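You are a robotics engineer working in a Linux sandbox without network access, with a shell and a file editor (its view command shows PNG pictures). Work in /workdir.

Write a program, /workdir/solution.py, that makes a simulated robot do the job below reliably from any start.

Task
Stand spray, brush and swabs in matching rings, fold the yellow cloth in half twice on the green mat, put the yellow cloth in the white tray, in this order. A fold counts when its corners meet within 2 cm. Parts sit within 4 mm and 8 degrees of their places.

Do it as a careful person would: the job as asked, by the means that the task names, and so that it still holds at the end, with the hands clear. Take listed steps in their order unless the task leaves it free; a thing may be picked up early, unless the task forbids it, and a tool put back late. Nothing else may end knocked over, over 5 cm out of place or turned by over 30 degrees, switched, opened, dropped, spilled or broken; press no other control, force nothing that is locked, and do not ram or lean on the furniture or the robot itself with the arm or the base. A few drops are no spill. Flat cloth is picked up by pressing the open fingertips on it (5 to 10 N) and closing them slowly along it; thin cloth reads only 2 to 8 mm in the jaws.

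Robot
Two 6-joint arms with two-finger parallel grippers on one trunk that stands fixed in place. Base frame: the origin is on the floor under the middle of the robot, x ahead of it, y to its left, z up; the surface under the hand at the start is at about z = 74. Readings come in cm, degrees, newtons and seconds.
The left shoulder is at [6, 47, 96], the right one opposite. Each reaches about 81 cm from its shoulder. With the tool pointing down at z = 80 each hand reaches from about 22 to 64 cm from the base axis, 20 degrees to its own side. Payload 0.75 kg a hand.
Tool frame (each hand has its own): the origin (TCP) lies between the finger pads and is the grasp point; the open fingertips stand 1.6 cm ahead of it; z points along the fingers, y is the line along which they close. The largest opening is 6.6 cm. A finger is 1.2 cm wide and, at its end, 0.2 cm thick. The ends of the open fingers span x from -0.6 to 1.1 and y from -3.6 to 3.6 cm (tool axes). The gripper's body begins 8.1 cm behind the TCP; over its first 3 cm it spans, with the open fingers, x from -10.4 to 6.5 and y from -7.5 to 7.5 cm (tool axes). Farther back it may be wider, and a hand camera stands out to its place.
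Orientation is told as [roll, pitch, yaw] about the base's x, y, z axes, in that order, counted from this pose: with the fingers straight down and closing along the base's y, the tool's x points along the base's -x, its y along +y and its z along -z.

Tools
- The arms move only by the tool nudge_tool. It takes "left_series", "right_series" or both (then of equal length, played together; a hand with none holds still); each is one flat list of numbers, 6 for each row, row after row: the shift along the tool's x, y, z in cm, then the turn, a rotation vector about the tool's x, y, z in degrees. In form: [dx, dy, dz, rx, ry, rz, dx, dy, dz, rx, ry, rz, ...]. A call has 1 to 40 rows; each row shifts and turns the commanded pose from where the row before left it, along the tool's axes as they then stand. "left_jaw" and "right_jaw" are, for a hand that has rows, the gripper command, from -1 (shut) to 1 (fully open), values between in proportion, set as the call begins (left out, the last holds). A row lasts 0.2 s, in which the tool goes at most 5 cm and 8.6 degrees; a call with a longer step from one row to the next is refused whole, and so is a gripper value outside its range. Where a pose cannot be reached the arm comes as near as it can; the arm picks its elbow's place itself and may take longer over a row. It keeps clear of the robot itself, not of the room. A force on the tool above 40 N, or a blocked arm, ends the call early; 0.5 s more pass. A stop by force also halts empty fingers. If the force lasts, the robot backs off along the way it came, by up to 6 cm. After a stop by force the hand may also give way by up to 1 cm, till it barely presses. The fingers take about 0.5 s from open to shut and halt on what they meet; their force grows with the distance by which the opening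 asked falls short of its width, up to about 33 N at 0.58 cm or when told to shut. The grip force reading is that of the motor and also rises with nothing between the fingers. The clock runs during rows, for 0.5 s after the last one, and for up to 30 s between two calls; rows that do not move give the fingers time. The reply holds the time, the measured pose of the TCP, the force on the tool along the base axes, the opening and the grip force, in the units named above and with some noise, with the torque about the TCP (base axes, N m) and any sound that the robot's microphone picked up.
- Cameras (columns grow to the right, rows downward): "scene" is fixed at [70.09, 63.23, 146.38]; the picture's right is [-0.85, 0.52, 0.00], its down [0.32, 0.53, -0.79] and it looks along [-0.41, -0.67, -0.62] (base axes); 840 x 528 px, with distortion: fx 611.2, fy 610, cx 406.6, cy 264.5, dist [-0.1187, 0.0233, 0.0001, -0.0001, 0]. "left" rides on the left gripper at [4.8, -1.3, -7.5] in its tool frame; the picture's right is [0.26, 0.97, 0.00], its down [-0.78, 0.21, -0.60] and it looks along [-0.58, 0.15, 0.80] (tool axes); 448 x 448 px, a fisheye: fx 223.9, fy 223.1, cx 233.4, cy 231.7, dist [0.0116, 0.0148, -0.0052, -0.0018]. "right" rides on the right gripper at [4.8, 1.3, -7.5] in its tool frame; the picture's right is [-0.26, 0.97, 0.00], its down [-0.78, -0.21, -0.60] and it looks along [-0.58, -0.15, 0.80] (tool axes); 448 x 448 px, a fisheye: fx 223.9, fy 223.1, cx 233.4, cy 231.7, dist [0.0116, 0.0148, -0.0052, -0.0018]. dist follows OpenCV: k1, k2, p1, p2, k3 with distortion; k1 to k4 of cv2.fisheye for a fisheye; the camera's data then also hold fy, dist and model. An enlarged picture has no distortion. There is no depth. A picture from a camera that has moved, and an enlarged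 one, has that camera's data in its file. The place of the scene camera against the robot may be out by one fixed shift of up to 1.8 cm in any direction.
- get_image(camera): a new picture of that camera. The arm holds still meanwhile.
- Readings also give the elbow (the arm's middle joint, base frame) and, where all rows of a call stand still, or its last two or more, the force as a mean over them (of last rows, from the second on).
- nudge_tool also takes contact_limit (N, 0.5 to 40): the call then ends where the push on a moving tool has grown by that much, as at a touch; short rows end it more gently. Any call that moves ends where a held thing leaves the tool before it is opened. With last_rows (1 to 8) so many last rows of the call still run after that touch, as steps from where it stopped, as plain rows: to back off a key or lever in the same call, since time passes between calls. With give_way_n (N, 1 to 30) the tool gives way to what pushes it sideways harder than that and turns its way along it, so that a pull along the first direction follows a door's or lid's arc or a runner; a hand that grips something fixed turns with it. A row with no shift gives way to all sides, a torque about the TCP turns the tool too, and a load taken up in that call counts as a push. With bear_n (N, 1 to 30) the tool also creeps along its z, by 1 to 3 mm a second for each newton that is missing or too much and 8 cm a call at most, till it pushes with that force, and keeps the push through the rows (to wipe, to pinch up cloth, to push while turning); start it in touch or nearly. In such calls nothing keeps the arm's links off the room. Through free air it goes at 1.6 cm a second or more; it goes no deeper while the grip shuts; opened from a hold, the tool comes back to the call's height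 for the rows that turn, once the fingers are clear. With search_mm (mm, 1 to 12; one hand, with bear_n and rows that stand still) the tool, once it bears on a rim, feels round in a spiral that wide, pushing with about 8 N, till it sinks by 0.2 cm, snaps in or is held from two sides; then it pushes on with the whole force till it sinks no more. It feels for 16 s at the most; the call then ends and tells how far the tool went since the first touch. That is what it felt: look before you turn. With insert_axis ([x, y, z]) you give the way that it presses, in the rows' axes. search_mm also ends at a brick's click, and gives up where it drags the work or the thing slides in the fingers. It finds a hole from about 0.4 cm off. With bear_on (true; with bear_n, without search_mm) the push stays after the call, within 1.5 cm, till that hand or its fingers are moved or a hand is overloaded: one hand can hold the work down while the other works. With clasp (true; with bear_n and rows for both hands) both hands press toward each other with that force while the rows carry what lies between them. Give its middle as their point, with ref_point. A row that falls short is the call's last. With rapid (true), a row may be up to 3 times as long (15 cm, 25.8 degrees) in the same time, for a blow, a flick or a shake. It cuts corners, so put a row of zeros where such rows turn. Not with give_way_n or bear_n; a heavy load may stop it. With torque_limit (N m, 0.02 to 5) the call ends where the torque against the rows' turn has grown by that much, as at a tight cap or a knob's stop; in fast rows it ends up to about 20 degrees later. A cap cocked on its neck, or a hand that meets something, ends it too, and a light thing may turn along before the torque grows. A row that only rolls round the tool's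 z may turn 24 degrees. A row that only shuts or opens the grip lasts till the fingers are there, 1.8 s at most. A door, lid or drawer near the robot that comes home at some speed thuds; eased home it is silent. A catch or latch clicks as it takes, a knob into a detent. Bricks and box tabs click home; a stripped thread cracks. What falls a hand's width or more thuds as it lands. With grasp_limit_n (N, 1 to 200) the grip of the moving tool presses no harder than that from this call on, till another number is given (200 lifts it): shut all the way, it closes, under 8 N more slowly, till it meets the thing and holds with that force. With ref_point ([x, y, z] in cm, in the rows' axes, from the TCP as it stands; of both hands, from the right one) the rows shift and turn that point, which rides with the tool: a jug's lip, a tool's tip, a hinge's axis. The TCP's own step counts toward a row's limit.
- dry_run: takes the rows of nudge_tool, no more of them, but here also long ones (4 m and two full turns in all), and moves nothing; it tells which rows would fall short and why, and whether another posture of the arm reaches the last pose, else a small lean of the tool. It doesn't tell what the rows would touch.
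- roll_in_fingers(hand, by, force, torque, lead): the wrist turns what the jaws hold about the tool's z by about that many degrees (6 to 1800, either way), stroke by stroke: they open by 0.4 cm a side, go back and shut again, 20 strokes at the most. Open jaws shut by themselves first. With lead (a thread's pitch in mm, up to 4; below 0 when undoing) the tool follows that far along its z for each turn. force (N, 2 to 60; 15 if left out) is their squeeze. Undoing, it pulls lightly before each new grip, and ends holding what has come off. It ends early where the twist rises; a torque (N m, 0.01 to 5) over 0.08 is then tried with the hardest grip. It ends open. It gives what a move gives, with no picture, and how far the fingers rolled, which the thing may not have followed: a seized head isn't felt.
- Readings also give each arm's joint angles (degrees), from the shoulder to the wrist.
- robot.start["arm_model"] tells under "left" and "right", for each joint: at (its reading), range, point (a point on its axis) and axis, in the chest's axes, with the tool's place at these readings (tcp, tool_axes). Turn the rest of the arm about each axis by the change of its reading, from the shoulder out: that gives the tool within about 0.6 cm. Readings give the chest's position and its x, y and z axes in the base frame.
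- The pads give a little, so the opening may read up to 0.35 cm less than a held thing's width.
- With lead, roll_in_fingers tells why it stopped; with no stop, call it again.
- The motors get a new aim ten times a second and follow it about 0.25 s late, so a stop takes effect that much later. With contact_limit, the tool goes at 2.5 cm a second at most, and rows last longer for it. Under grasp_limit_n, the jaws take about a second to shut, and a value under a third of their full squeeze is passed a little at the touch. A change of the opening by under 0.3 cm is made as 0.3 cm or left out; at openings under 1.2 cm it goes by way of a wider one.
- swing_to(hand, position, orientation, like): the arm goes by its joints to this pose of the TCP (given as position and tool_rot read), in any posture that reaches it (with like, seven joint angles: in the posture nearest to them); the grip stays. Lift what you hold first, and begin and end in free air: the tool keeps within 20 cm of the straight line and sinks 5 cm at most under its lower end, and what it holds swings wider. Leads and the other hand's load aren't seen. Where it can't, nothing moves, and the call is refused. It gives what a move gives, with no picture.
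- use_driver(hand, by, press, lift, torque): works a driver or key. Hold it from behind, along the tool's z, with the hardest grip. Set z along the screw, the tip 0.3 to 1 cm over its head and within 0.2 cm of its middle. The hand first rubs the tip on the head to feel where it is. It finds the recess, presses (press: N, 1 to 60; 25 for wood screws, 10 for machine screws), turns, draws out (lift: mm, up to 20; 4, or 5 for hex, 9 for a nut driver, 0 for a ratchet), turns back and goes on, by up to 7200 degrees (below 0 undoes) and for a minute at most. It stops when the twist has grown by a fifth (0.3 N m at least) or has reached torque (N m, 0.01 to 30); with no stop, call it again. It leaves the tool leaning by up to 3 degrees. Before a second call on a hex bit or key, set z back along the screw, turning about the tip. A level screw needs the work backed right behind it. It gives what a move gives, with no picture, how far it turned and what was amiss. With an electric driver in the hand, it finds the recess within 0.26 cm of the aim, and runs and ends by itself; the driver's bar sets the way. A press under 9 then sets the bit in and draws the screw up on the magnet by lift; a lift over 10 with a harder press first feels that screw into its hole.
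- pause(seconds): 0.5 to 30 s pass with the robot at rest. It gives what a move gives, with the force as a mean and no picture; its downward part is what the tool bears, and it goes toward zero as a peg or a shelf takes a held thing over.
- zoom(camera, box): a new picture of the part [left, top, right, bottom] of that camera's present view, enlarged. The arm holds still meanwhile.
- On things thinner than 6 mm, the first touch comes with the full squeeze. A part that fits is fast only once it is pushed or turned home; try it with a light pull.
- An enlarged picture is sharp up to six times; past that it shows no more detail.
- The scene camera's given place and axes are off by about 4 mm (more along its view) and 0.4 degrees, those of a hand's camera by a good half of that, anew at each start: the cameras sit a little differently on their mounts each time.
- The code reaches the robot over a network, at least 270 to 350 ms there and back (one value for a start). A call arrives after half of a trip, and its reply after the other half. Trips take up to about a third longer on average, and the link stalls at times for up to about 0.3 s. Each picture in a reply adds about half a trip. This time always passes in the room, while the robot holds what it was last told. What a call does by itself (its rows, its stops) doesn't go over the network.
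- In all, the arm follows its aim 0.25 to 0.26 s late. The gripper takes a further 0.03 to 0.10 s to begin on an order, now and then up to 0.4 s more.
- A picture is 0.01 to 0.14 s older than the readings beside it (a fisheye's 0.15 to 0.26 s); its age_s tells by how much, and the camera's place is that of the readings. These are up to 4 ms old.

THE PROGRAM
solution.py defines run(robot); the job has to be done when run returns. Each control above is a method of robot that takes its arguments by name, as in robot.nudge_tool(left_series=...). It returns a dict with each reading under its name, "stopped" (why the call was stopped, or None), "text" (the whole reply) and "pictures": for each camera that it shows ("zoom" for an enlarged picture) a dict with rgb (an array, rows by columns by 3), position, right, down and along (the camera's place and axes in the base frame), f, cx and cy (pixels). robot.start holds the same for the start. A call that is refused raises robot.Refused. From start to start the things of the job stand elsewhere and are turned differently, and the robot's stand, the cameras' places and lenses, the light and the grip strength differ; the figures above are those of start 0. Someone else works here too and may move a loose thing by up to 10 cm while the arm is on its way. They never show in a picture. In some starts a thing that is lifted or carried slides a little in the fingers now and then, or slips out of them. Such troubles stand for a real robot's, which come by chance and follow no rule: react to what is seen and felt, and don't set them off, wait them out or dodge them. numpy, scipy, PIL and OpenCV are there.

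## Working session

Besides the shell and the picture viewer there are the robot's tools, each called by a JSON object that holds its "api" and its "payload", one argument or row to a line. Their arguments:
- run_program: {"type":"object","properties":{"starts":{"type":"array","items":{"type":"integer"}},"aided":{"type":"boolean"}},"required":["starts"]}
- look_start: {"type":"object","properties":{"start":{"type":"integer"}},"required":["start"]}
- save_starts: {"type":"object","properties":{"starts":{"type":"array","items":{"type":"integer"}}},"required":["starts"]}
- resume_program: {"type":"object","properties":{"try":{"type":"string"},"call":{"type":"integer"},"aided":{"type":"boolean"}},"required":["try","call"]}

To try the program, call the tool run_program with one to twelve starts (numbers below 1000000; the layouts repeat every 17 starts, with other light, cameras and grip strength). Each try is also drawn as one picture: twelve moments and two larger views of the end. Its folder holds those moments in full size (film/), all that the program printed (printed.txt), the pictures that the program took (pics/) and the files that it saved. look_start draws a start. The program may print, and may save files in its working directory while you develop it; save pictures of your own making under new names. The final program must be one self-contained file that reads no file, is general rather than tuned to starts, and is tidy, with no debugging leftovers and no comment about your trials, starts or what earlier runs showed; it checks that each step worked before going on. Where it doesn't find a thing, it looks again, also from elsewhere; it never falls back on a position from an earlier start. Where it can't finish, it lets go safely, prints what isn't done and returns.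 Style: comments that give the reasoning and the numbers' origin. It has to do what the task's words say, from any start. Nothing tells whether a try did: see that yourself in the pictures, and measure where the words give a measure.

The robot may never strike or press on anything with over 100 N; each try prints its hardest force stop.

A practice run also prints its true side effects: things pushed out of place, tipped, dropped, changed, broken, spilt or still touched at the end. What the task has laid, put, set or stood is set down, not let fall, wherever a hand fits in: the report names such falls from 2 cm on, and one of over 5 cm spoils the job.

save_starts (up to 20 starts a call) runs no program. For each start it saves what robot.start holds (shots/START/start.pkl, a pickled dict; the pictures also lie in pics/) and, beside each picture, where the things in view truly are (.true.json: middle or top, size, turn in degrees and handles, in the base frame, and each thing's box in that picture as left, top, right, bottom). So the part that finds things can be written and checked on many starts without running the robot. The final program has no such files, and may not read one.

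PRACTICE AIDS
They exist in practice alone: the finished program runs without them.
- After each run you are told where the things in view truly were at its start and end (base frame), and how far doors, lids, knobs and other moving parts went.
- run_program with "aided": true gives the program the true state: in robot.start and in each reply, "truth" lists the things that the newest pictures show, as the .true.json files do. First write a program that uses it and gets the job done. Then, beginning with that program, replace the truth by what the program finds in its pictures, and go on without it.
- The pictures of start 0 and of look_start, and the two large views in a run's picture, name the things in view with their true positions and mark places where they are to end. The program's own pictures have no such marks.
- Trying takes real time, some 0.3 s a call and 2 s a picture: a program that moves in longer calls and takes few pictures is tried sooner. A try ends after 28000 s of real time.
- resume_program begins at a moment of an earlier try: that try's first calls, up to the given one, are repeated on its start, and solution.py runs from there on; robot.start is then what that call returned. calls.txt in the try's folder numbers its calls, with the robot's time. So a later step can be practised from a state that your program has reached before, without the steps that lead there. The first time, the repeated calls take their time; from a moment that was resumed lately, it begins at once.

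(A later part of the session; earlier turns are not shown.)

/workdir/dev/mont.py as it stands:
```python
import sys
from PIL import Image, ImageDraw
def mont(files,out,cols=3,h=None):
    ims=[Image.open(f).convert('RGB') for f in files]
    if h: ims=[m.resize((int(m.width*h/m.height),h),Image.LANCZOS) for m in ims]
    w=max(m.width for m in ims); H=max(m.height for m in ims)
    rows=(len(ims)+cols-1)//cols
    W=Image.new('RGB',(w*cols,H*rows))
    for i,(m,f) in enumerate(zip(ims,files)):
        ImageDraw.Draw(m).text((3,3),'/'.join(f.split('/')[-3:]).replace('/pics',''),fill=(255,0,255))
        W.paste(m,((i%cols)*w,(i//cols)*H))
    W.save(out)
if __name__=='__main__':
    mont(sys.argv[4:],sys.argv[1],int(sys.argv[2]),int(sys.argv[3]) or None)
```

```bash
cd /workdir; cat src/d_solids.py; python3 dev/mont.py /tmp/m.png 4 420 runs/032_start19/dbg_*.png
```

```text
# ---------------------------------------------------------------- round things and their rings

class Item:
    """A round thing that goes into the ring of its colour. All sizes are measured on the things."""

    def __init__(self, name, colour, radius, body, crown, height, grip, slot):
        self.name, self.colour = name, colour
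        self.radius, self.body = radius, body       # the coloured cylinder
        self.crown, self.height = crown, height     # radius and top of the cap, bristles or swab heads
        self.grip = grip                            # where the fingers take it, from its foot
        self.slot = slot                            # its ring's place, left of the middle ring
        self.bore, self.rim = radius + 0.075, radius + 0.405

    def outline(self, foot, axis, eye):
        """The edges of the coloured cylinder: (colour, points, outward normals)."""
        edge = limb(foot, axis, self.radius, eye)
        bevel = 0.15
        foot_seen = (eye - foot) @ axis < 0
        span = (edge, 360 - edge) if foot_seen else (-edge, edge)
        points, normals = arc(foot + axis * bevel, axis, self.radius - bevel, eye, *span, 18)
        return [(self.colour, *flanks(foot, axis, self.radius, 0.3, self.body - 0.3, eye, 16)),
                (self.colour, points + bevel * normals, normals)]

    def outline_over_ring(self, foot, eye):
        return [(self.colour, *flanks(foot, UP, self.radius, RING_HEIGHT + 0.6, self.body - 0.2, eye, 12))]

    def ring_outline(self, foot, eye, filled=False):
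        """The ring against the tray, and its lit top face against its shaded walls."""
        edge, top = limb(foot, UP, self.rim, eye), foot + UP * RING_HEIGHT
        near = [(self.colour, *flanks(foot, UP, self.rim, 0.3, RING_HEIGHT - 0.3, eye, 7)),
                (self.colour, *arc(foot, UP, self.rim, eye, -edge, edge, 16)),
                ("white", *arc(top, UP, self.rim, eye, -edge, edge, 16))]
        if filled:
            return near + self.outline_over_ring(foot, eye)
        bore, outward = arc(top, UP, self.bore, eye, 0, 350, 36)
        return near + [(self.colour, *arc(top, UP, self.rim, eye, edge, 360 - edge, 16)), ("white", bore, -outward)]

    def surface(self, foot, axis):
        return np.r_[tube(foot, axis, self.radius, 0, self.body), tube(foot, axis, self.crown, self.body, self.height)]


# The grip leaves the fingertips over the ring when the thing is home, and lies over its centre of mass.
ITEMS = (Item("spray", "blue", 1.6, 7.8, 1.0, 11.2, 6.0, 6.6),
         Item("brush", "red", 1.1, 5.3, 0.95, 8.5, 4.9, 0.0),
         Item("swabs", "black", 1.4, 6.7, 1.25, 8.0, 5.2, -6.2))
RING_HEIGHT = 3.0
TRAY_FLOOR = TABLE + 0.4
TRAY_SIZE = np.array([26.0, 20.6])
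RINGS_FROM_MIDDLE = 10.1        # along the tray, from its middle to the row of rings
WELL_FROM_MIDDLE = -2.7         # and to the middle of the 19.8 cm square well for the cloth


def limb(foot, axis, radius, eye):
    """The angle, from the side that faces the eye, at which a cylinder turns out of sight."""
    return np.degrees(np.arccos(min(radius / length(np.cross(eye - foot, axis)), 0.99)))


def spokes(axis, first, angles):
    angles = np.radians(angles)[:, None]
    return np.cos(angles) * first + np.sin(angles) * np.cross(axis, first)


def arc(middle, axis, radius, eye, start, end, count):
    """Points of a circle, with the outward normals of the planes in which the eye sees it there."""
    radial = spokes(axis, across(axis, eye - middle), np.linspace(start, end, count))
    points = middle + radius * radial
    normals = unit(np.cross(np.cross(axis, radial), points - eye))
    return points, normals * np.sign((normals * radial).sum(1))[:, None]


def flanks(foot, axis, radius, low, high, eye, count):
    edge = limb(foot, axis, radius, eye)
    normals = np.repeat(spokes(axis, across(axis, eye - foot), [-edge, edge]), count, 0)
    return foot + radius * normals + np.tile(np.linspace(low, high, count), 2)[:, None] * axis, normals


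def tube(foot, axis, radius, low, high):
    radial = spokes(axis, across(axis, np.array([0.48, 0.6, 0.64])), np.arange(0, 360, 30))
    levels = np.linspace(low, high, int((high - low) / 0.7) + 2)
    return (foot + radius * radial + levels[:, None, None] * axis).reshape(-1, 3)


# Weights on red, green and blue that make the step from a grey ground to each colour about 1, once it is
# divided by the brightness. "white" is for a lit face beside a shaded one.
TINTS = {"blue": np.array([-3.0, 0, 3.0]), "red": np.array([2.2, -2.2, 0]), "black": -np.ones(3), "white": np.ones(3)}


def brightness(colours):
    return colours.sum(-1) + 40   # the 40 keeps the grain of dark pixels down


def tint(colours, colour):
    return -np.log(brightness(colours)) if colour == "black" else colours @ TINTS[colour] / brightness(colours)


def contrast(views, outline):
    """How well an outline that may be 3 mm off parts its colour from the ground: 0 to about 1."""
    total, count = 0.0, 10.0   # an outline that is hardly seen gets no high mark
    for view in views:
        for colour, points, normals in outline(view.eye):
            if colour != "white":
                inside, outside = view.colours(points - 0.35 * normals), view.colours(points + 0.35 * normals)
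                step = tint(inside, colour) - tint(outside, colour)
                seen = view.shows(points + 0.35 * normals)
                total += np.clip(step / 0.5, -0.5, 1)[seen].sum()
                count += seen.sum()
    return total / count


def coloured(views, colour, points):
    """Which points show a colour in some view."""
    found = np.zeros(points.shape[:-1], bool)
    for view in views:
        colours = view.colours(points)
        if colour == "black":   # no hue to go by: it is what is much darker than most of the picture
            match = brightness(colours) < 0.58 * np.median(brightness(view.smooth[view.blocked == 0]))
        else:
            match = tint(colours, colour) > 0.5
        found |= match & view.shows(points)
    return found


def table_grid(middle, half, step):
    steps = np.arange(-half, half + 1e-6, step)
    return at_height(middle, TABLE) + np.stack(np.meshgrid(steps, steps, [0.0]), -1).reshape(-1, 3)


def nearest_edges(view, colour, points, normals, reach):
    """How far along its normal each point's edge lies, whether there is one, and the picture's grain in cm."""
    pixel = length(points - view.eye).mean() / view.f[0]
    half, span = max(1.2 * pixel, reach / 8), max(reach, 2.5 * pixel)
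    offsets = np.linspace(-span, span, 25)
    inside, outside = (view.colours(points[:, None] + (offsets + side * half)[:, None] * normals[:, None])
                       for side in (-1, 1))
    # From afar only a step toward the right colour counts. Close by, any sharp step does: gloss washes
    # the colour out at a cylinder's sides, and a thing in its ring has the same colour on both.
    steps = (inside - outside) @ TINTS[colour] if reach > 0.2 else 2.5 * length(inside - outside)
    steps /= brightness(inside.mean(1))[:, None]
    peak = np.argmax(steps * (1 - 0.35 * (offsets / span) ** 2), 1)
    height = steps[np.arange(len(points)), peak]
    mass = np.clip(steps - 0.6 * height[:, None], 0, None) + 1e-9
    mass *= np.abs(offsets - offsets[peak][:, None]) < 1.5 * half
    return mass @ offsets / mass.sum(1), (height > 0.1) & (peak > 0) & (peak < 24), pixel


def fit_edges(views, outline, spread, reach=1.0):
    """Least squares fit of outline(x, view) to the edges in some views, from x = 0 give or take `spread`.

    Returns x and the share of the visible outline that then lies on an edge.
    """
    x, prior = np.zeros(len(spread)), np.diag(np.array(spread, float) ** -2)
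    for limit in np.r_[np.geomspace(reach, 0.15, 5), 0.1, 0.1]:
        slopes, misses, weights, fits = [], [], [], []
        for view in views:
            varied = [outline(x + 1e-3 * step, view) for step in np.eye(len(x))]
            for part, (colour, points, normals) in enumerate(outline(x, view)):
                miss, found, pixel = nearest_edges(view, colour, points, normals, limit)
                seen = view.shows(points)
                noise = np.hypot(0.8 * pixel, 0.015)
                scale = max(limit / 4, noise)
                slopes.append(np.stack([((other[part][1] - points) * normals).sum(1) / 1e-3 for other in varied], 1))
                misses.append(miss)
                weights.append((found & seen) / (1 + (miss / scale) ** 2) ** 2 / noise ** 2)
                fits.append((found & (np.abs(miss) < 1.5 * scale))[seen])
                LOG.edges(view, points, seen, found & (np.abs(miss) < 1.5 * scale), limit == reach and part == 0 and view is views[0])  # dbg
        slopes, misses, weights, fits = map(np.concatenate, (slopes, misses, weights, fits))
        x = x + np.linalg.solve(slopes.T * weights @ slopes + prior, slopes.T @ (weights * misses) - prior @ x)
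    LOG.draw(slopes.T * weights @ slopes + prior)  # dbg
    return x, fits.sum() / max(len(fits), 20)


def fit_item(views, item, foot, axis, spread, lean, reach=1.0):
    """An item's foot and axis near a guess, and how well they fit. It leans about the place of the grip."""
    first = across(axis, np.array([0.48, 0.6, 0.64]))
    sideways = np.array([first, np.cross(axis, first)])

    def place(x):
        leant = unit(axis + np.radians(x[3:]) @ sideways)
        return foot + x[:3] + item.grip * (axis - leant), leant

    x, fit = fit_edges(views, lambda x, view: item.outline(*place(x), view.eye), [*spread, lean, lean], reach)
    return *place(x), fit


class Tray:
    """The tray, placed by the foot of its middle ring and the bearing from its well to its rings."""

    def __init__(self, foot, yaw, filled):
        self.foot, self.yaw, self.filled = foot, yaw, filled   # filled: the items that stand in it
        self.middle = foot - heading(yaw) * RINGS_FROM_MIDDLE
        self.well = self.middle + heading(yaw) * WELL_FROM_MIDDLE

    def ring(self, item):
        return self.foot + heading(self.yaw + 90) * item.slot

    def holds(self, points, margin=0.0):
        local = (points - self.middle) @ turn(UP * self.yaw)
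        return (np.abs(local[..., :2]) < TRAY_SIZE / 2 + margin).all(-1)

    def surface(self):
        return np.concatenate([tube(self.ring(item), UP, item.rim, 2, RING_HEIGHT) for item in ITEMS]
                              + [item.surface(self.ring(item), UP) for item in self.filled])

    def outline(self, eye):
        return [part for item in ITEMS for part in item.ring_outline(self.ring(item), eye, item in self.filled)]

    def fitted(self, views, reach=0.8):
        def varied(x):
            return Tray(self.foot + x[:3], self.yaw + x[3], self.filled)

        x, fit = fit_edges(views, lambda x, view: varied(x).outline(view.eye), [1.0, 1.0, 0.3, 4.0], reach)
        return varied(x), fit


def find_tray(views, grid, filled):
    """The tray from its blue and its red ring, which nothing else matches as a pair; or None."""
    def best_rings(item):
        feet = grid + UP * (TRAY_FLOOR - TABLE)
        wall = tube(np.zeros(3), UP, (item.bore + item.rim) / 2, RING_HEIGHT, RING_HEIGHT)[:12]
        feet = feet[coloured(views, item.colour, feet + UP * 2.2)]
        feet = feet[coloured(views, item.colour, feet[:, None] + wall).mean(1) > 0.4]
        marks = [contrast(views, lambda eye: item.ring_outline(foot, eye, item in filled)) for foot in feet]
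        return feet[np.argsort(marks)[::-1][:25]]

    blue, red = ITEMS[:2]
    reds, blues = best_rings(red), best_rings(blue)
    trays = [Tray(r, bearing(b - r) - 90, filled) for r in reds for b in blues
             if abs(length(b - r) - blue.slot) < 0.4]
    marks = [contrast(views, tray.outline) for tray in trays]
    P('tray marks', len(reds), len(blues), len(trays), np.max(marks, initial=0))  # dbg
    return trays[np.argmax(marks)] if trays and max(marks) > 0.3 else None


def find_standing(views, item, grid):
    """The best place on the grid for an upright item, and its mark."""
    feet = grid[coloured(views, item.colour, grid + UP * 1.5)]
    feet = feet[coloured(views, item.colour, feet[:, None] + np.outer([0.3, 3.0, item.body - 0.6], UP)).sum(1) >= 2]
    marks = [contrast(views, lambda eye: item.outline(foot, UP, eye)) for foot in feet]
    return (feet[np.argmax(marks)], max(marks)) if marks else (None, 0.0)


# ---------------------------------------------------------------- room for the gripper

# Lower and upper corners in the tool frame: the fingers' rail, the wrist, and the housing and the
# camera that stand out on either side (the camera is taken on both sides of the middle).
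GRIPPER_BOXES = np.array([[[-3.2, -7.7, -12.0], [3.2, 7.7, -8.1]], [[-4.0, -4.0, -24.0], [4.0, 4.0, -12.0]],
                          [[-10.8, -2.6, -14.0], [-3.0, 2.6, -8.1]], [[3.0, -2.8, -10.0], [6.5, 2.8, -6.5]]])


def clearance(pose, opening, points):
    """The least distance from the gripper to some points."""
    local = (points - pose[0]) @ pose[1]
    x, y, z = np.abs(local[:, 0]), np.abs(local[:, 1]) - opening / 2, local[:, 2]
    width = np.clip((TIP - z) / 5.1, 0, 1)   # the wedge of finger_corners
    beyond = np.c_[x - 0.6 - 2.1 * width, np.maximum(-y, y - 0.3 - 2.4 * width), np.maximum(z - TIP, -8.1 - z)]
    boxes = np.maximum(GRIPPER_BOXES[:, :1] - local, local - GRIPPER_BOXES[:, 1:])
    outside = np.concatenate([beyond[None], boxes])
    return (length(np.maximum(outside, 0)) + np.minimum(outside.max(-1), 0)).min()


def backed(pose, distance):
    return pose[0] - distance * pose[1][:, 2], pose[1]


def raised(pose, height):
    return pose[0] + UP * height, pose[1]
```

View /tmp/m.png

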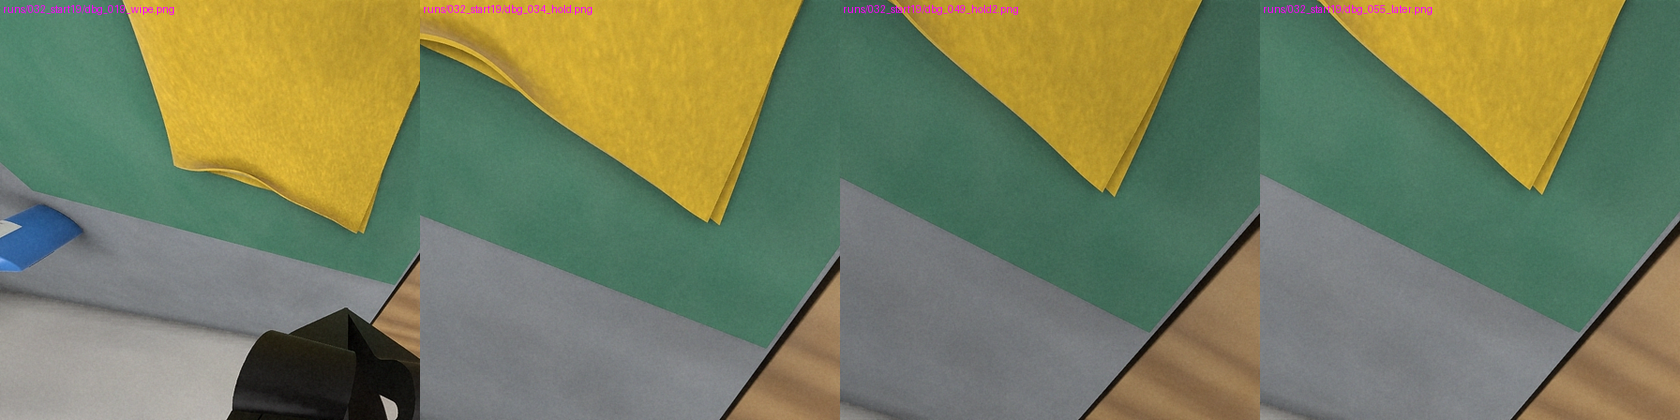

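```bash
cd /workdir; ls src/old dev; ls runs | sed 's/_start.*//' | uniq -c | tr '\n' ' '; echo; cat dev/g.sh; dev/g.sh 031 'NIP left|FOLD1' 150
```

```text
dev:
cam.py
e1.py
e2.py
e3.py
e4.py
e5.py
e6.py
e7.py
f.sh
fit.py
g.sh
lib0.py
lib1.py
mk.sh
mont.py
ortho.py
rs.py
t1.py
t10.py
t11.py
t2.py
t3.py
t4.py
t5.py
t6.py
t7.py
t8.py
t9.py
v.sh

src/old:
e_items.py
e_try.py
g_cloth_030.py
x_fold_018.py
x_hang_020.py
x_hang_021.py
x_hang_022.py
x_hang_023.py
x_hang_024.py
x_hang_025.py
x_hang_026.py
x_hang_028.py
x_lag.py
x_turn_029.py
x_turn_030.py
      1 002       1 003       1 004       4 005      12 006      12 007       4 008       2 009       2 010       3 011       4 012       3 013      12 014      12 015      12 016       6 017      12 018      12 019       9 020      12 021      12 022      12 023      12 024      12 025      12 026       2 027      12 028      12 029      12 030      12 031       1 032 
#!/bin/bash
# usage: g.sh RUN regex [width]  -- lines in start order, compact
for d in $(ls -d /workdir/runs/$1_start* | sort -t t -k3 -n); do echo "== $(basename $d)"; grep -E "$2" $d/out.txt | sed -E "s/^#([0-9]+) t=[0-9]+ +/\1 /; s/'//g; s/  +/ /g; s/\[ /[/g; s/ \]/]/g; s/np.float64//g" | cut -c1-${3:-170}; done
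== 031_start0
17 NIP left 0 [0.29] 0.29 0.27 aim err -0.17 ASYM 0.40 span 28.9
37 FOLD1 c0 [62. 13.1 74.5] 0-3 [1.4 0.6 0.2] 1-2 [1.2 0.3 0.2] top 75.8
== 031_start19
17 NIP left 0 [0.26] 0.2 0.2 aim err -0.16 ASYM -0.05 span 28.5
38 FOLD1 c0 [62.9 12.1 74.4] 0-3 [1.8 0.5 0.1] 1-2 [1.5 0.1 0.1] top 75.6
== 031_start37
17 NIP left 0 [0.27] 0.24 0.24 aim err -0.01 ASYM 0.18 span 28.8
37 FOLD1 c0 [62. 14.1 74.4] 0-3 [2.1 0.8 0.1] 1-2 [1.7 0.1 0.2] top 75.8
== 031_start55
17 NIP left 0 [1.6] 0.29 0.27 aim err -0.06 ASYM -0.08 span 28.9
37 FOLD1 c0 [62.8 12.6 74.4] 0-3 [1.6 0. 0.1] 1-2 [1.7 0.3 0.1] top 75.9
== 031_start74
17 NIP left 0 [0.0] 0.0 0.0 aim err -0.04 ASYM -0.80 span 31.7
31 NIP left 1 [0.89] 0.89 0.0 aim err -0.28 ASYM 0.70 span 28.3
45 NIP left 2 [0.43] 0.43 0.2 aim err 0.64 ASYM -0.28 span 27.4
80 FOLD1 c0 [62.4 11.6 74.5] 0-3 [-0.2 1. 0.2] 1-2 [-0.5 -2.8 0.1] top 76.8
== 031_start92
17 NIP left 0 [0.26] 0.2 0.2 aim err 0.05 ASYM 0.21 span 28.9
37 FOLD1 c0 [62. 13.4 74.4] 0-3 [1.4 0.8 0.1] 1-2 [1.3 -1.4 0.2] top 76.5
== 031_start110
17 NIP left 0 [1.1] 0.68 0.21 aim err -0.22 ASYM 1.37 span 27.9
31 NIP left 1 [0.26] 0.21 0.21 aim err 0.03 ASYM -0.96 span 26.2
45 NIP left 2 [0.0] 0.0 0.0 aim err 0.07 ASYM -0.29 span 26.1
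59 NIP left 3 [0.0] 0.0 0.0 aim err 0.05 ASYM -0.36 span 26.4
== 031_start128
17 NIP left 0 [1.06] 0.24 0.24 aim err -0.17 ASYM 0.19 span 28.1
38 FOLD1 c0 [61.6 13.7 74.5] 0-3 [0.6 0.8 0.2] 1-2 [0.5 0.4 0.1] top 75.8
== 031_start146
17 NIP left 0 [0.0] 0.0 0.0 aim err -0.21 ASYM 0.39 span 31.4
31 NIP left 1 [0.07] 0.1 0.03 aim err 0.39 ASYM -0.31 span 30.3
45 NIP left 2 [0.0] 0.0 0.0 aim err -0.16 ASYM -0.11 span 29.4
59 NIP left 3 [0.0] 0.0 0.0 aim err -0.07 ASYM -0.42 span 29.1
== 031_start164
17 NIP left 0 [0.27] 0.27 0.26 aim err -0.10 ASYM -0.06 span 28.0
37 FOLD1 c0 [61.5 14. 74.5] 0-3 [0.6 0.8 0.2] 1-2 [0.5 0.2 0.1] top 75.8
== 031_start182
17 NIP left 0 [0.0] 0.0 0.0 aim err -0.15 ASYM 0.97 span 31.7
31 NIP left 1 [0.0] 0.0 0.0 aim err 0.15 ASYM 0.21 span 30.2
45 NIP left 2 [0.0] 0.0 0.0 aim err 0.42 ASYM 0.18 span 28.8
59 NIP left 3 [0.26] 0.26 0.24 aim err 0.35 ASYM -1.29 span 25.8
79 FOLD1 c0 [62.3 14.8 74.3] 0-3 [-1. 5.1 -0.1] 1-2 [-1.4 0.3 0.] top 76.6
== 031_start202
17 NIP left 0 [0.34] 0.0 0.0 aim err -0.14 ASYM 0.64 span 31.3
31 NIP left 1 [1.12] 0.7 0.22 aim err 0.37 ASYM 0.96 span 26.8
45 NIP left 2 [0.26] 0.22 0.22 aim err 0.15 ASYM -1.59 span 24.4
66 FOLD1 c0 [60.4 16.5 74.3] 0-3 [-2. 8.5 -0.1] 1-2 [-2.5 0.5 0.] top 76.7
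```

```bash
cd /workdir; for r in 020 021 022 023 024 025 026 028 029 030 031; do echo "## $r"; for d in $(ls -d runs/${r}_start* | sort -t t -k3 -n); do grep -hE "NIP (left|right) 0|NIP (left|right) \[" $d/out.txt | head -2 | sed -E 's/^#[0-9]+ t=[0-9]+ NIP //; s/aim err/ae/; s/ASYM/A/; s/span/s/; s/left/L/; s/right/R/' | cut -c1-60 | tr '\n' '|'; echo; done; done | head -150; grep -n "def nip" -A16 src/old/x_hang_028.py | cut -c1-220
```

```text
## 020
L 0 0.27 0.23 [ 0.07 -0.01  0.  ] [ 0.19 -0.01  0.  ]|R 0 3.99 0.21 [-0.03 -0.09  0.  ] [-0.   -0.01  0.  ]|
L 0 2.86 0.87 [-0.18 -0.1   0.  ] [-0.07 -0.39  0.  ]|R 0 1.84 0.24 [-0.27  0.07  0.  ] [-0.46  0.58  0.  ]|
L 0 0.19 0.19 [-0.02  0.05  0.  ] [ 0.21 -0.24  0.  ]|R 0 0.22 0.22 [ 0.08 -0.04  0.  ] [0.28 0.18 0.  ]|
L 0 0.27 0.27 [ 0.07 -0.03  0.  ] [ 0.75 -0.13  0.  ]|R 0 0.25 0.25 [0.09 0.16 0.  ] [0.42 0.67 0.  ]|
L 0 1.24 0.41 [0.03 0.03 0.  ] [0.25 0.04 0.  ]|R 0 1.32 0.38 [0.16 0.35 0.  ] [0.36 0.36 0.  ]|
L 0 3.4 0.37 [ 0.01 -0.17  0.  ] [-0.15 -0.46  0.  ]|R 0 1.04 0.63 [-0.03  0.11  0.  ] [-0.32  0.33  0.  ]|
L 0 0.23 0.23 [-0.13 -0.01  0.  ] [ 0.19 -0.03  0.  ]|R 0 0.23 0.23 [-0.02  0.05  0.  ] [0.01 0.5  0.  ]|
L 0 0.24 0.24 [0.03 0.04 0.  ] [0.3  0.12 0.  ]|R 0 0.24 0.24 [-0.03 -0.03  0.  ] [-0.    0.48  0.  ]|
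L 0 2.9 0.17 [ 0.02 -0.11  0.  ] [ 0.04 -0.1   0.  ]|R 0 3.11 0.24 [-0.06 -0.07  0.  ] [-0.19 -0.11  0.  ]|
## 021
L 0 2.01 0.72 [ 0.14 -0.05  0.  ] [ 0.22 -0.04  0.  ]|R 0 1.67 0.29 [-0.08 -0.05  0.  ] [-0.19  0.1   0.  ]|
L 0 0.27 0.24 [-0.08  0.05  0.  ] [ 0.07 -0.15  0.  ]|R 0 0.83 0.82 [-0.4   0.03  0.  ] [-0.37  0.41  0.  ]|
L 0 1.21 0.37 [ 0.   -0.01  0.  ] [ 0.01 -0.11  0.  ]|R 0 1.15 0.28 [-0.07  0.01  0.  ] [-0.05  0.26  0.  ]|
L 0 2.77 0.68 [ 0.1  -0.08  0.  ] [ 0.23 -0.1   0.  ]|R 0 0.25 0.25 [-0.07  0.21  0.  ] [-0.07  0.56  0.  ]|
L 0 0.27 0.22 [-0.1   0.09  0.  ] [0.3  0.06 0.  ]|R 0 0.95 0.46 [0.06 0.45 0.  ] [0.28 0.51 0.  ]|
L 0 2.96 0.85 [ 0.01 -0.18  0.  ] [ 0.03 -0.25  0.  ]|R 0 1.29 0.26 [-0.03  0.17  0.  ] [-0.19  0.28  0.  ]|
L 0 1.49 0.66 [0.05 0.05 0.  ] [0.3  0.06 0.  ]|R 0 3.83 0.59 [0.01 0.07 0.  ] [-0.07  0.13  0.  ]|
L 0 1.2 0.38 [0.01 0.07 0.  ] [ 0.06 -0.04  0.  ]|R 0 2.93 0.24 [-0.11 -0.07  0.  ] [-0.35  0.13  0.  ]|
L 0 0.24 0.17 [ 0.01 -0.13  0.  ] [ 0.22 -0.1   0.  ]|R 0 3.74 0.28 [-0.01 -0.01  0.  ] [-0.09 -0.05  0.  ]|
L 0 0.44 0.44 [-0.02 -0.03  0.  ] [ 0.33 -0.28  0.  ]|R 0 2.79 0.84 [0.07 0.32 0.  ] [-0.13  0.69  0.  ]|
L 0 1.42 0.26 [-0.03  0.01  0.  ] [ 0.14 -0.18  0.  ]|R 0 3.01 0.27 [ 0.07 -0.01  0.  ] [-0.13 -0.03  0.  ]|
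L 0 1.5 0.26 [0.06 0.1  0.  ] [0.28 0.07 0.  ]|R 0 0.26 0.22 [ 0.05 -0.12  0.  ] [0.35 0.11 0.  ]|
## 022
L 0 [0.29] 0.23 0.23 ae -0.48 A 0.37 s 28.8|R 0 [0.27] 0.27 0.27 ae -0.40 A 0.11 s 28.9|
L 0 [1.22, 0.24] 0.24 0.24 ae 0.19 A -0.11 s 28.7|R 0 [1.21, 0.22] 0.24 0.22 ae -0.55 A -0.40 s 28.9|
L 0 [0.22] 0.15 0.15 ae -0.25 A 0.21 s 28.9|R 0 [0.4] 0.4 0.22 ae -0.17 A 0.19 s 28.9|
L 0 [1.25, 0.29] 0.29 0.27 ae 0.26 A -0.42 s 28.4|R 0 [1.22, 0.38] 0.38 0.23 ae -0.17 A 0.33 s 28.6|
L 0 [0.24] 0.19 0.19 ae 0.04 A -0.45 s 28.8|R 0 [1.13] 0.73 0.68 ae 0.15 A -1.22 s 27.9|
L 0 [1.26, 0.3] 0.3 0.26 ae -0.63 A 0.35 s 28.3|R 0 [1.26, 0.22] 0.22 0.22 ae -0.54 A 1.67 s 29.1|
L 0 [0.26] 0.26 0.26 ae 0.08 A -0.37 s 28.8|R 0 [0.26] 0.26 0.26 ae 0.03 A 0.14 s 28.6|
L 0 [1.3, 0.17] 0.17 0.17 ae -0.37 A 0.29 s 29.0|R 0 [1.2, 0.31] 0.31 0.22 ae -0.33 A 1.57 s 28.4|
L 0 [0.24] 0.17 0.17 ae -0.63 A 0.35 s 28.8|R 0 [0.24] 0.21 0.21 ae -0.56 A 0.29 s 28.8|
L 0 [1.18, 0.23] 0.23 0.23 ae -0.20 A 0.11 s 28.6|R 0 [1.26, 0.46] 0.46 0.21 ae -0.16 A -0.89 s 26.9|
L 0 [0.29] 0.29 0.26 ae -0.28 A 0.14 s 28.8|R 0 [1.65] 0.21 0.21 ae 0.02 A -0.14 s 28.6|
L 0 [1.28, 0.22] 0.22 0.22 ae -0.12 A -0.26 s 28.7|R 0 [1.28, 0.22] 0.22 0.22 ae -0.04 A -0.06 s 28.9|
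## 023
L 0 [0.32] 0.32 0.29 ae -0.63 A 0.43 s 28.9|R 0 [1.5] 0.27 0.27 ae -0.53 A 1.18 s 28.9|
L 0 [0.28] 0.28 0.26 ae 0.21 A -0.29 s 28.6|R 0 [0.28] 0.28 0.28 ae 0.01 A 0.12 s 28.9|
L 0 [2.46] 0.54 0.24 ae -0.36 A 0.12 s 28.7|R 0 [2.13] 0.27 0.27 ae 0.15 A -0.08 s 29.0|
L 0 [0.26] 0.22 0.22 ae -0.31 A 0.09 s 28.3|R 0 [0.26] 0.22 0.24 ae -0.09 A 1.35 s 29.2|
L 0 [0.26] 0.21 0.21 ae -0.08 A 0.17 s 28.4|R 0 [0.26] 0.21 0.21 ae 0.01 A 1.23 s 29.2|
L 0 [0.28] 0.22 0.22 ae 0.10 A -0.18 s 28.5|R 0 [0.25] 0.25 0.25 ae 0.05 A 0.01 s 28.9|
L 0 [1.36] 0.27 0.27 ae -0.47 A 0.36 s 28.6|R 0 [1.53] 0.43 0.22 ae -0.36 A 1.01 s 28.3|
L 0 [0.27] 0.23 0.23 ae 0.29 A -0.06 s 28.7|R 0 [0.26] 0.26 0.25 ae 0.06 A -0.05 s 29.1|
L 0 [0.26] 0.23 0.23 ae -0.13 A -0.11 s 28.5|R 0 [0.34] 0.34 0.29 ae -0.23 A 0.09 s 29.0|
L 0 [0.27] 0.23 0.23 ae -0.40 A 0.24 s 28.4|R 0 [0.0, 0.0] 0.0 0.0 ae 1.10 A -1.26 s 31.2|
L 0 [0.28] 0.28 0.25 ae 0.07 A -0.26 s 28.5|R 0 [0.59] 0.59 0.22 ae -0.21 A 0.37 s 28.7|
L 0 [0.44] 0.44 0.21 ae -0.00 A 0.06 s 28.6|R 0 [0.9] 0.9 0.21 ae -0.01 A 0.76 s 28.2|
## 024
L 0 [0.25] 0.25 0.25 ae -0.12 A 0.28 s 28.6|R 0 [0.27] 0.23 0.21 ae 0.22 A -0.06 s 29.1|
L 0 [0.24] 0.19 0.19 ae -0.17 A -0.09 s 28.6|R 0 [1.29] 0.2 0.2 ae -0.09 A 1.15 s 28.8|
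L 0 [0.22] 0.22 0.22 ae -0.10 A 0.13 s 28.8|R 0 [0.28] 0.22 0.22 ae 0.15 A -0.05 s 29.2|
L 0 [2.2] 0.27 0.25 ae -0.10 A -0.09 s 28.6|R 0 [0.27] 0.23 0.23 ae 0.29 A 0.03 s 29.0|
L 0 [0.27] 0.27 0.24 ae -0.15 A -0.18 s 28.7|R 0 [1.35] 0.43 0.0 ae 0.51 A -1.28 s 31.2|
L 0 [1.0] 0.26 0.26 ae -0.11 A 0.27 s 28.5|R 0 [0.26] 0.22 0.22 ae 0.28 A 0.17 s 29.1|
L 0 [0.23] 0.17 0.17 ae -0.16 A -0.27 s 28.8|R 0 [1.49] 0.26 0.26 ae 0.40 A -0.68 s 27.5|
L 0 [1.68] 0.65 0.17 ae -0.09 A 0.37 s 28.9|R 0 [0.48] 0.22 0.22 ae 0.54 A 0.11 s 29.1|
L 0 [0.24] 0.24 0.24 ae -0.16 A 0.26 s 28.9|R 0 [1.47] 0.35 0.28 ae 0.34 A -0.79 s 28.4|
L 0 [0.48] 0.48 0.21 ae -0.08 A -0.05 s 28.5|R 0 [0.84] 0.84 0.21 ae 0.16 A -0.67 s 28.3|
L 0 [0.3] 0.3 0.26 ae -0.06 A 0.09 s 28.9|R 0 [0.91] 0.9 0.21 ae 0.29 A -0.08 s 29.0|
L 0 [0.22] 0.16 0.16 ae -0.06 A -0.36 s 28.7|R 0 [0.26] 0.22 0.22 ae 0.44 A -0.07 s 29.0|
## 025
L 0 [0.67] 0.65 0.17 ae -0.12 A 0.34 s 28.7|R 0 [0.25] 0.25 0.25 ae 0.00 A -0.04 s 29.2|
L 0 [0.24] 0.24 0.24 ae -0.22 A -0.13 s 28.8|R 0 [1.04] 0.77 0.24 ae -0.26 A 1.34 s 28.5|
L 0 [0.25] 0.25 0.25 ae -0.03 A 0.23 s 28.9|R 0 [0.78] 0.78 0.22 ae 0.15 A 0.04 s 29.0|
L 0 [1.67] 0.65 0.23 ae -0.03 A -0.22 s 29.0|R 0 [1.46] 0.29 0.27 ae 0.10 A 0.20 s 29.0|
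L 0 [0.32] 0.32 0.27 ae -0.20 A -0.34 s 28.9|R 0 [1.03] 0.78 0.19 ae 0.27 A -1.65 s 28.4|
L 0 [0.22] 0.18 0.18 ae -0.01 A 0.34 s 28.6|R 0 [0.26] 0.26 0.26 ae 0.06 A 0.13 s 29.4|
L 0 [0.2] 0.2 0.2 ae -0.17 A -0.36 s 28.8|R 0 [0.3] 0.26 0.23 ae 0.16 A 0.13 s 29.2|
L 0 [0.62] 0.6 0.17 ae -0.09 A 0.33 s 28.7|R 0 [0.26] 0.22 0.22 ae 0.32 A 0.10 s 29.3|
L 0 [0.42] 0.42 0.17 ae -0.19 A 0.35 s 29.0|R 0 [0.24] 0.24 0.24 ae 0.14 A 0.09 s 29.2|
L 0 [0.23] 0.21 0.19 ae -0.09 A 0.09 s 28.7|R 0 [0.25] 0.21 0.21 ae 0.09 A 0.35 s 29.3|
L 0 [0.29] 0.29 0.26 ae -0.07 A 0.18 s 28.9|R 0 [0.26] 0.26 0.26 ae 0.08 A -0.07 s 29.0|
L 0 [0.22] 0.22 0.19 ae -0.05 A -0.37 s 28.8|R 0 [0.26] 0.22 0.22 ae 0.38 A -0.04 s 29.1|
## 026












## 028
L 0 [0.75] 0.75 0.19 ae -0.22 A 0.57 s 28.5|R 0 [1.25] 0.59 0.19 ae 0.31 A -0.12 s 28.9|
L 0 [0.25] 0.21 0.21 ae -0.23 A -0.14 s 28.1|R 0 [0.27] 0.23 0.23 ae -0.11 A 0.11 s 28.9|
L 0 [0.23] 0.23 0.19 ae -0.11 A 0.03 s 28.5|R 0 [0.27] 0.27 0.27 ae 0.02 A 0.09 s 29.0|
L 0 [0.26] 0.26 0.26 ae -0.20 A 0.14 s 28.7|R 0 [0.26] 0.22 0.22 ae 0.05 A -0.28 s 29.1|
L 0 [0.24] 0.24 0.24 ae -0.14 A 0.18 s 29.0|R 0 [0.24] 0.22 0.22 ae 0.31 A 0.01 s 29.1|
L 0 [0.23] 0.18 0.18 ae -0.19 A -0.09 s 28.8|R 0 [0.26] 0.21 0.21 ae 0.24 A 0.21 s 29.0|
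L 0 [0.27] 0.21 0.21 ae -0.13 A 0.07 s 28.7|R 0 [0.27] 0.27 0.27 ae 0.38 A -0.14 s 29.0|
L 0 [0.23] 0.18 0.18 ae -0.02 A -0.02 s 28.9|R 0 [0.21] 0.21 0.2 ae 0.22 A 0.05 s 29.0|
L 0 [0.26] 0.22 0.2 ae -0.22 A -0.07 s 28.9|R 0 [0.31] 0.24 0.24 ae 0.33 A 0.13 s 29.1|
L 0 [0.27] 0.24 0.24 ae -0.46 A 0.11 s 28.7|R 0 [0.27] 0.24 0.24 ae -0.05 A 1.07 s 28.3|
L 0 [0.29] 0.22 0.22 ae -0.10 A 0.02 s 28.7|R 0 [0.25] 0.22 0.22 ae 0.12 A 0.11 s 29.0|
L 0 [0.29] 0.29 0.29 ae -0.00 A 0.31 s 28.8|R 0 [0.26] 0.26 0.26 ae 0.05 A -0.23 s 28.6|
## 029
L 0 [0.27] 0.21 0.21 ae -0.21 A 0.29 s 28.5|R 0 [0.27] 0.27 0.25 ae 0.00 A -0.06 s 29.1|
L 0 [1.39] 0.26 0.26 ae -0.12 A -0.19 s 28.6|R 0 [0.26] 0.23 0.23 ae 0.11 A -0.04 s 29.1|
L 0 [0.27] 0.24 0.24 ae -0.10 A 0.17 s 28.5|R 0 [0.24] 0.24 0.24 ae 0.10 A -0.20 s 29.2|
L 0 [0.38] 0.23 0.23 ae -0.07 A -0.21 s 28.4|R 0 [0.25] 0.25 0.25 ae 0.15 A -0.02 s 29.0|
L 0 [0.26] 0.22 0.22 ae -0.07 A -0.18 s 28.5|R 0 [0.29] 0.29 0.29 ae 0.06 A -0.02 s 29.1|
L 0 [0.0] 0.0 0.0 ae -0.22 A -0.20 s 31.2|R 0 [0.25] 0.22 0.22 ae 0.11 A 0.01 s 28.9|
L 0 [0.29] 0.29 0.29 ae -0.18 A 0.31 s 28.7|R 0 [1.1] 0.26 0.26 ae 0.16 A -0.30 s 28.8|
L 0 [1.08] 0.24 0.24 ae -0.24 A 0.42 s 28.4|R 0 [0.24] 0.24 0.24 ae 0.42 A 0.13 s 28.6|
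L 0 [0.23] 0.23 0.23 ae -0.20 A 0.01 s 28.4|R 0 [0.23] 0.23 0.23 ae 0.06 A -0.08 s 29.0|
L 0 [0.31] 0.31 0.27 ae 0.07 A 0.13 s 28.4|R 0 [1.02] 0.66 0.26 ae 0.11 A 1.34 s 28.4|
L 0 [0.58] 0.24 0.24 ae -0.28 A 0.28 s 24.8|R 0 [0.26] 0.24 0.24 ae 0.34 A 0.17 s 29.1|
L 0 [0.61] 0.22 0.22 ae -0.07 A -0.05 s 28.4|R 0 [0.26] 0.26 0.26 ae 0.04 A 0.11 s 28.9|
## 030
L 0 [0.22] 0.22 0.22 ae -0.20 A 0.05 s 28.5|R 0 [0.22] 0.22 0.22 ae 0.27 A -0.00 s 29.0|
L 0 [0.27] 0.27 0.25 ae -0.23 A -0.17 s 28.4|R 0 [0.27] 0.23 0.23 ae -0.08 A 0.11 s 28.9|
L 0 [1.0] 0.7 0.1 ae -0.19 A 1.52 s 28.1|R 0 [0.28] 0.23 0.23 ae 0.28 A -0.06 s 29.3|
L 0 [0.26] 0.22 0.22 ae -0.31 A -0.00 s 28.1|R 0 [0.26] 0.22 0.22 ae 0.10 A -0.31 s 29.1|
L 0 [0.26] 0.21 0.21 ae -0.02 A -0.55 s 28.2|R 0 [0.28] 0.23 0.23 ae 0.30 A -0.09 s 29.1|
L 0 [0.28] 0.28 0.26 ae -0.03 A -0.03 s 28.5|R 0 [0.26] 0.24 0.24 ae -0.06 A 0.24 s 28.8|
L 0 [0.26] 0.22 0.22 ae -0.02 A -0.35 s 27.5|R 0 [0.26] 0.26 0.26 ae 0.14 A 0.37 s 28.8|
L 0 [0.26] 0.26 0.26 ae -0.11 A 0.07 s 28.7|R 0 [0.33] 0.22 0.22 ae 0.08 A -0.15 s 29.3|
L 0 [0.26] 0.21 0.21 ae -0.06 A -0.32 s 28.6|R 0 [0.23] 0.23 0.23 ae 0.27 A -0.08 s 29.1|
L 0 [0.26] 0.22 0.22 ae -0.16 A -0.34 s 28.4|R 0 [0.24] 0.24 0.22 ae 0.03 A 0.32 s 29.0|
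L 0 [0.26] 0.2 0.2 ae -0.17 A 0.85 s 28.6|R 0 [0.26] 0.26 0.26 ae 0.43 A -1.04 s 29.1|
L 0 [0.27] 0.24 0.24 ae -0.17 A -0.03 s 28.6|R 0 [0.27] 0.27 0.24 ae 0.60 A -1.42 s 25.6|
## 031
L 0 [0.29] 0.29 0.27 ae -0.17 A 0.40 s 28.9|R 0 [0.25] 0.25 0.25 ae 0.07 A -0.00 s 29.3|
L 0 [0.26] 0.2 0.2 ae -0.16 A -0.05 s 28.5|R 0 [0.26] 0.26 0.23 ae -0.09 A 0.15 s 29.2|
L 0 [0.27] 0.24 0.24 ae -0.01 A 0.18 s 28.8|R 0 [0.27] 0.24 0.24 ae 0.08 A -0.12 s 29.0|
L 0 [1.6] 0.29 0.27 ae -0.06 A -0.08 s 28.9|R 0 [0.27] 0.27 0.27 ae 0.24 A -0.01 s 29.1|
L 0 [0.0] 0.0 0.0 ae -0.04 A -0.80 s 31.7|R 0 [0.66] 0.66 0.23 ae 0.03 A 0.80 s 29.3|
L 0 [0.26] 0.2 0.2 ae 0.05 A 0.21 s 28.9|R 0 [1.17] 0.32 0.27 ae 0.17 A 0.39 s 27.8|
L 0 [1.1] 0.68 0.21 ae -0.22 A 1.37 s 27.9|
L 0 [1.06] 0.24 0.24 ae -0.17 A 0.19 s 28.1|R 0 [0.26] 0.26 0.26 ae 0.40 A 0.12 s 28.1|
L 0 [0.0] 0.0 0.0 ae -0.21 A 0.39 s 31.4|
L 0 [0.27] 0.27 0.26 ae -0.10 A -0.06 s 28.0|R 0 [0.26] 0.2 0.2 ae 0.17 A -0.39 s 28.9|
L 0 [0.0] 0.0 0.0 ae -0.15 A 0.97 s 31.7|R 0 [0.26] 0.26 0.26 ae 0.20 A -0.25 s 28.5|
L 0 [0.34] 0.0 0.0 ae -0.14 A 0.64 s 31.3|R 0 [0.58] 0.58 0.22 ae 0.17 A 0.13 s 28.6|
20:def nip(F, hand, middle, along, w, V, ks):
21-    rig = F.rig; force = V['force']
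22-    for attempt in range(4):
23-        t = Touch(hand, at_height(middle - along * w / 2, MAT_TOP + LAYER), along)
24-        F.hover([t], 4, w); F.press(t, force, w); p0 = t.point; gs = []
25-        c = np.array(TRUE('yellow cloth')); before = (c[ks[0]] + c[ks[1]]) / 2
26-        if V['mode'] == 'slow':
27-            for _ in range(3):
28-                st = rig.stay([hand], 14, jaws={hand: 0}, grasp_limit_n=7.9, **t.bearing_down(force)); gs.append(hand.opening)
29-                if not st: break
30-        else:
31-            for o in list(np.arange(w - 0.5, 1.1, -0.5)) + [0]: rig.stay([hand], 1, jaws={hand: o}, grasp_limit_n=200, **t.bearing_down(force)); gs.append(hand.opening)
32-        rig.stay([hand], 3, jaws={hand: 0}, grasp_limit_n=200); g = hand.opening
33-        F.lift(t, 2.0); rig.look(); c = np.array(TRUE('yellow cloth')); off = ((c[ks[0]] + c[ks[1]]) / 2 - t.point) @ along
34-        v = rig.look(hand); LOG.keep('nip_' + hand.name, v, rig.look(), point=t.point)
35-        P('NIP', hand.name, attempt, gs[-2:], g, hand.opening, 'aim err %.2f' % ((p0 - before) @ along), 'ASYM %.2f' % off, 'span %.1f' % length(c[ks[0]] - c[ks[1]]))
36-        if hand.opening > 0.12: return t
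```

```bash
cd /workdir; for s in 0 19 37 55 92 128 164; do echo "== $s"; awk '/FOLD1/{f=1} /insets/{f=0} f' runs/031_start$s/out.txt | grep -E "touch|swept|PINCHED|EMPTY|rim|text" | sed -E "s/^#([0-9]+) t=[0-9]+ +/\1 /; s/  +/ /g; s/\[ /[/g; s/ \]/]/g" | cut -c1-170; done
```

```text
== 0
41 rim [-0.01 0. 0.]
41 rim [0.01 -0. 0.]
43 touch left -38 [0.09 0.11 -0.01] [-2.2, 4.9, 6.0]
43 touch right -46 [-0.09 0.53 0.9] [-4.4, -3.8, 12.7]
50 swept (0.3, 0.2, 0.1, 0.1, -0.2, -0.1) (0.3, 0.4, -0.0, -0.2, 0.1, 0.1) [0.29, 0.0]
50 EMPTY
55 rim [1.76 -0.05 0.]
55 rim [0.03 -0. 0.]
57 touch left -40 [0.05 -0.13 -0.04] [-4.5, 5.8, 8.7]
57 touch right -20 [0.24 0.21 -0.5] [-3.2, -5.5, 6.4]
64 swept (0.2, 0.2, 0.0, 0.2, 0.0, -0.1) (0.3, 0.1, 0.1, -0.5, 0.0, -0.1) [0.27, 0.55]
69 PINCHED left 1 -40 0.27 d 4.0 c1 [0.5 -2.8 3.1] c2 [0.8 -2.7 0.2]
71 PINCHED right 1 -20 0.4 d 4.2 c1 [-1.3 -12.4 2.9] c2 [-1. -12.3 0.1]
== 19
42 rim [-0.06 0. 0.]
42 rim [-0.04 0. 0.]
44 touch left -34 [0.19 -0.18 -0.25] [-2.9, 6.3, 7.4]
44 touch right -20 [0.11 0.22 -0.33] [-2.3, -7.3, 7.6]
51 swept (0.2, 0.2, 0.0, -0.0, -0.0, -0.3) (0.3, 0.2, 0.0, 0.2, 0.0, -0.6) [0.26, 0.29]
56 PINCHED left 0 -34 0.26 d 4.2 c1 [0.9 -2.5 2.9] c2 [1. -2.4 0.1]
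58 PINCHED right 0 -20 0.29 d 4.1 c1 [0.8 -12. 3.5] c2 [0.9 -12. 0.7]
== 37
41 rim [0.02 -0. 0.]
41 rim [0.01 -0. 0.]
43 touch left -40 [-0.06 0.19 -0.53] [0.1, 0.6, 2.9]
43 touch right -20 [0.25 0.23 -0.21] [-6.0, -10.3, 9.4]
50 swept (0.1, 0.2, -0.1, -0.1, -0.1, -0.3) (0.2, 0.2, 0.2, 0.2, -0.0, -0.5) [0.32, 0.27]
55 PINCHED left 0 -40 0.3 d 3.9 c1 [-0.1 -1.9 2.1] c2 [0.1 -2. 0.3]
57 PINCHED right 0 -20 0.27 d 4.3 c1 [0.8 -12.1 2.] c2 [0.8 -12.2 0.2]
== 55
41 rim [0.19 -0.01 0.]
41 rim [0.14 -0.01 0.]
43 touch left -36 [0.34 0.04 0.1] [-4.8, 7.6, 12.5]
43 touch right -20 [-0.05 0.16 0.1] [-2.7, -6.5, 8.1]
50 swept (0.3, 0.1, 0.1, 0.1, 0.0, -0.2) (0.3, 0.4, 0.2, -0.2, -0.2, -0.2) [0.3, 0.67]
55 PINCHED left 0 -36 0.3 d 4.3 c1 [0.7 -2.9 2.9] c2 [0.7 -2.4 0.8]
57 PINCHED right 0 -20 0.27 d 3.9 c1 [-0.2 -13.4 2.5] c2 [-0.2 -12.9 0.4]
== 92
41 rim [0. 0. 0.]
41 rim [-0.02 -0. 0.]
43 touch left -40 [0.05 0.02 -0.15] [-5.1, 9.5, 12.5]
43 touch right -20 [0.11 0.27 -0.04] [-3.0, -7.5, 8.1]
50 swept (0.3, 0.0, 0.2, -0.1, 0.0, -0.1) (0.3, 0.1, -0.2, -0.5, -0.1, 0.5) [0.27, 0.27]
55 PINCHED left 0 -40 0.27 d 4.0 c1 [0.4 -2.2 3.1] c2 [0.8 -3.4 0.6]
57 PINCHED right 0 -20 0.27 d 4.1 c1 [-0.1 -11.5 3.4] c2 [0.3 -12.7 0.9]
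== 128
42 rim [-0.09 0. 0.]
42 rim [0.02 -0. 0.]
44 touch left -38 [-0.12 0.15 -0.18] [-4.9, 5.9, 9.9]
44 touch right -46 [-0.03 0.14 0.26] [-4.8, -6.1, 10.1]
51 swept (0.1, 0.2, 0.1, 0.0, 0.0, -0.3) (0.3, 0.4, 0.3, -0.1, 0.1, -0.3) [0.65, 0.0]
51 EMPTY
56 rim [1.69 -0.04 0.]
56 rim [0.1 -0. 0.]
58 touch left -42 [-0.12 -0.06 -0.19] [-2.2, 3.8, 5.8]
58 touch right -20 [0.24 0.18 -0.16] [-3.1, -8.1, 9.7]
65 swept (0.2, 0.2, 0.0, -0.0, -0.0, -0.3) (0.2, 0.4, 0.2, 0.2, -0.2, -0.6) [0.55, 0.67]
69 PINCHED left 1 -42 0.46 d 3.9 c1 [0.7 -2.5 3.4] c2 [1.4 -2.2 0.]
71 PINCHED right 1 -20 0.19 d 4.2 c1 [-0.2 -12.3 3.6] c2 [0.5 -12. 0.1]
== 164
41 rim [0. 0. 0.]
41 rim [0. 0. 0.]
43 touch left -40 [0.25 -0.22 -0.65] [-2.1, 4.3, 5.0]
43 touch right -44 [0.02 0.14 -0.14] [-3.9, -2.3, 9.8]
50 swept (0.1, -0.0, 0.1, 0.1, -0.1, -0.2) (0.4, 0.4, 0.3, -0.1, -0.0, -0.1) [0.37, 0.0]
50 EMPTY
55 rim [1.91 -0.02 0.]
55 rim [0. 0. 0.]
57 touch left -36 [0.39 0. -0.2] [-3.3, 5.3, 9.8]
57 touch right -46 [0.02 0.45 -1.03] [-4.4, -8.4, 12.9]
61 text: stopped in row 2 (right hand): the force on the tool passed its limit at 40 N (the readings are from after the stop); the commanded pose is now the measured one 
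62 text: None ['stops so far: 1, the hardest at 40 N']
63 text: stopped in row 2 (right hand): the force on the tool passed its limit at 50 N (the readings are from after the stop); the commanded pose is now the measured one 
64 text: stopped in row 1 (right hand): the force on the tool passed its limit at 40 N (the readings are from after the stop); the commanded pose is now the measured one 
64 swept (0.3, 0.1, 0.1, -0.1, -0.0, 0.2) (0.3, 0.8, 1.1, 1.0, 2.5, 2.6) [0.75, 0.39]
65 text: None ['stops so far: 3, the hardest at 50 N']
68 PINCHED left 1 -36 0.71 d 4.4 c1 [0.6 -2.5 1.3] c2 [0.2 -1.9 1.2]
70 PINCHED right 1 -46 0.36 d 4.0 c1 [-6. -10.9 0.5] c2 [-6.3 -10.3 0.4]
```

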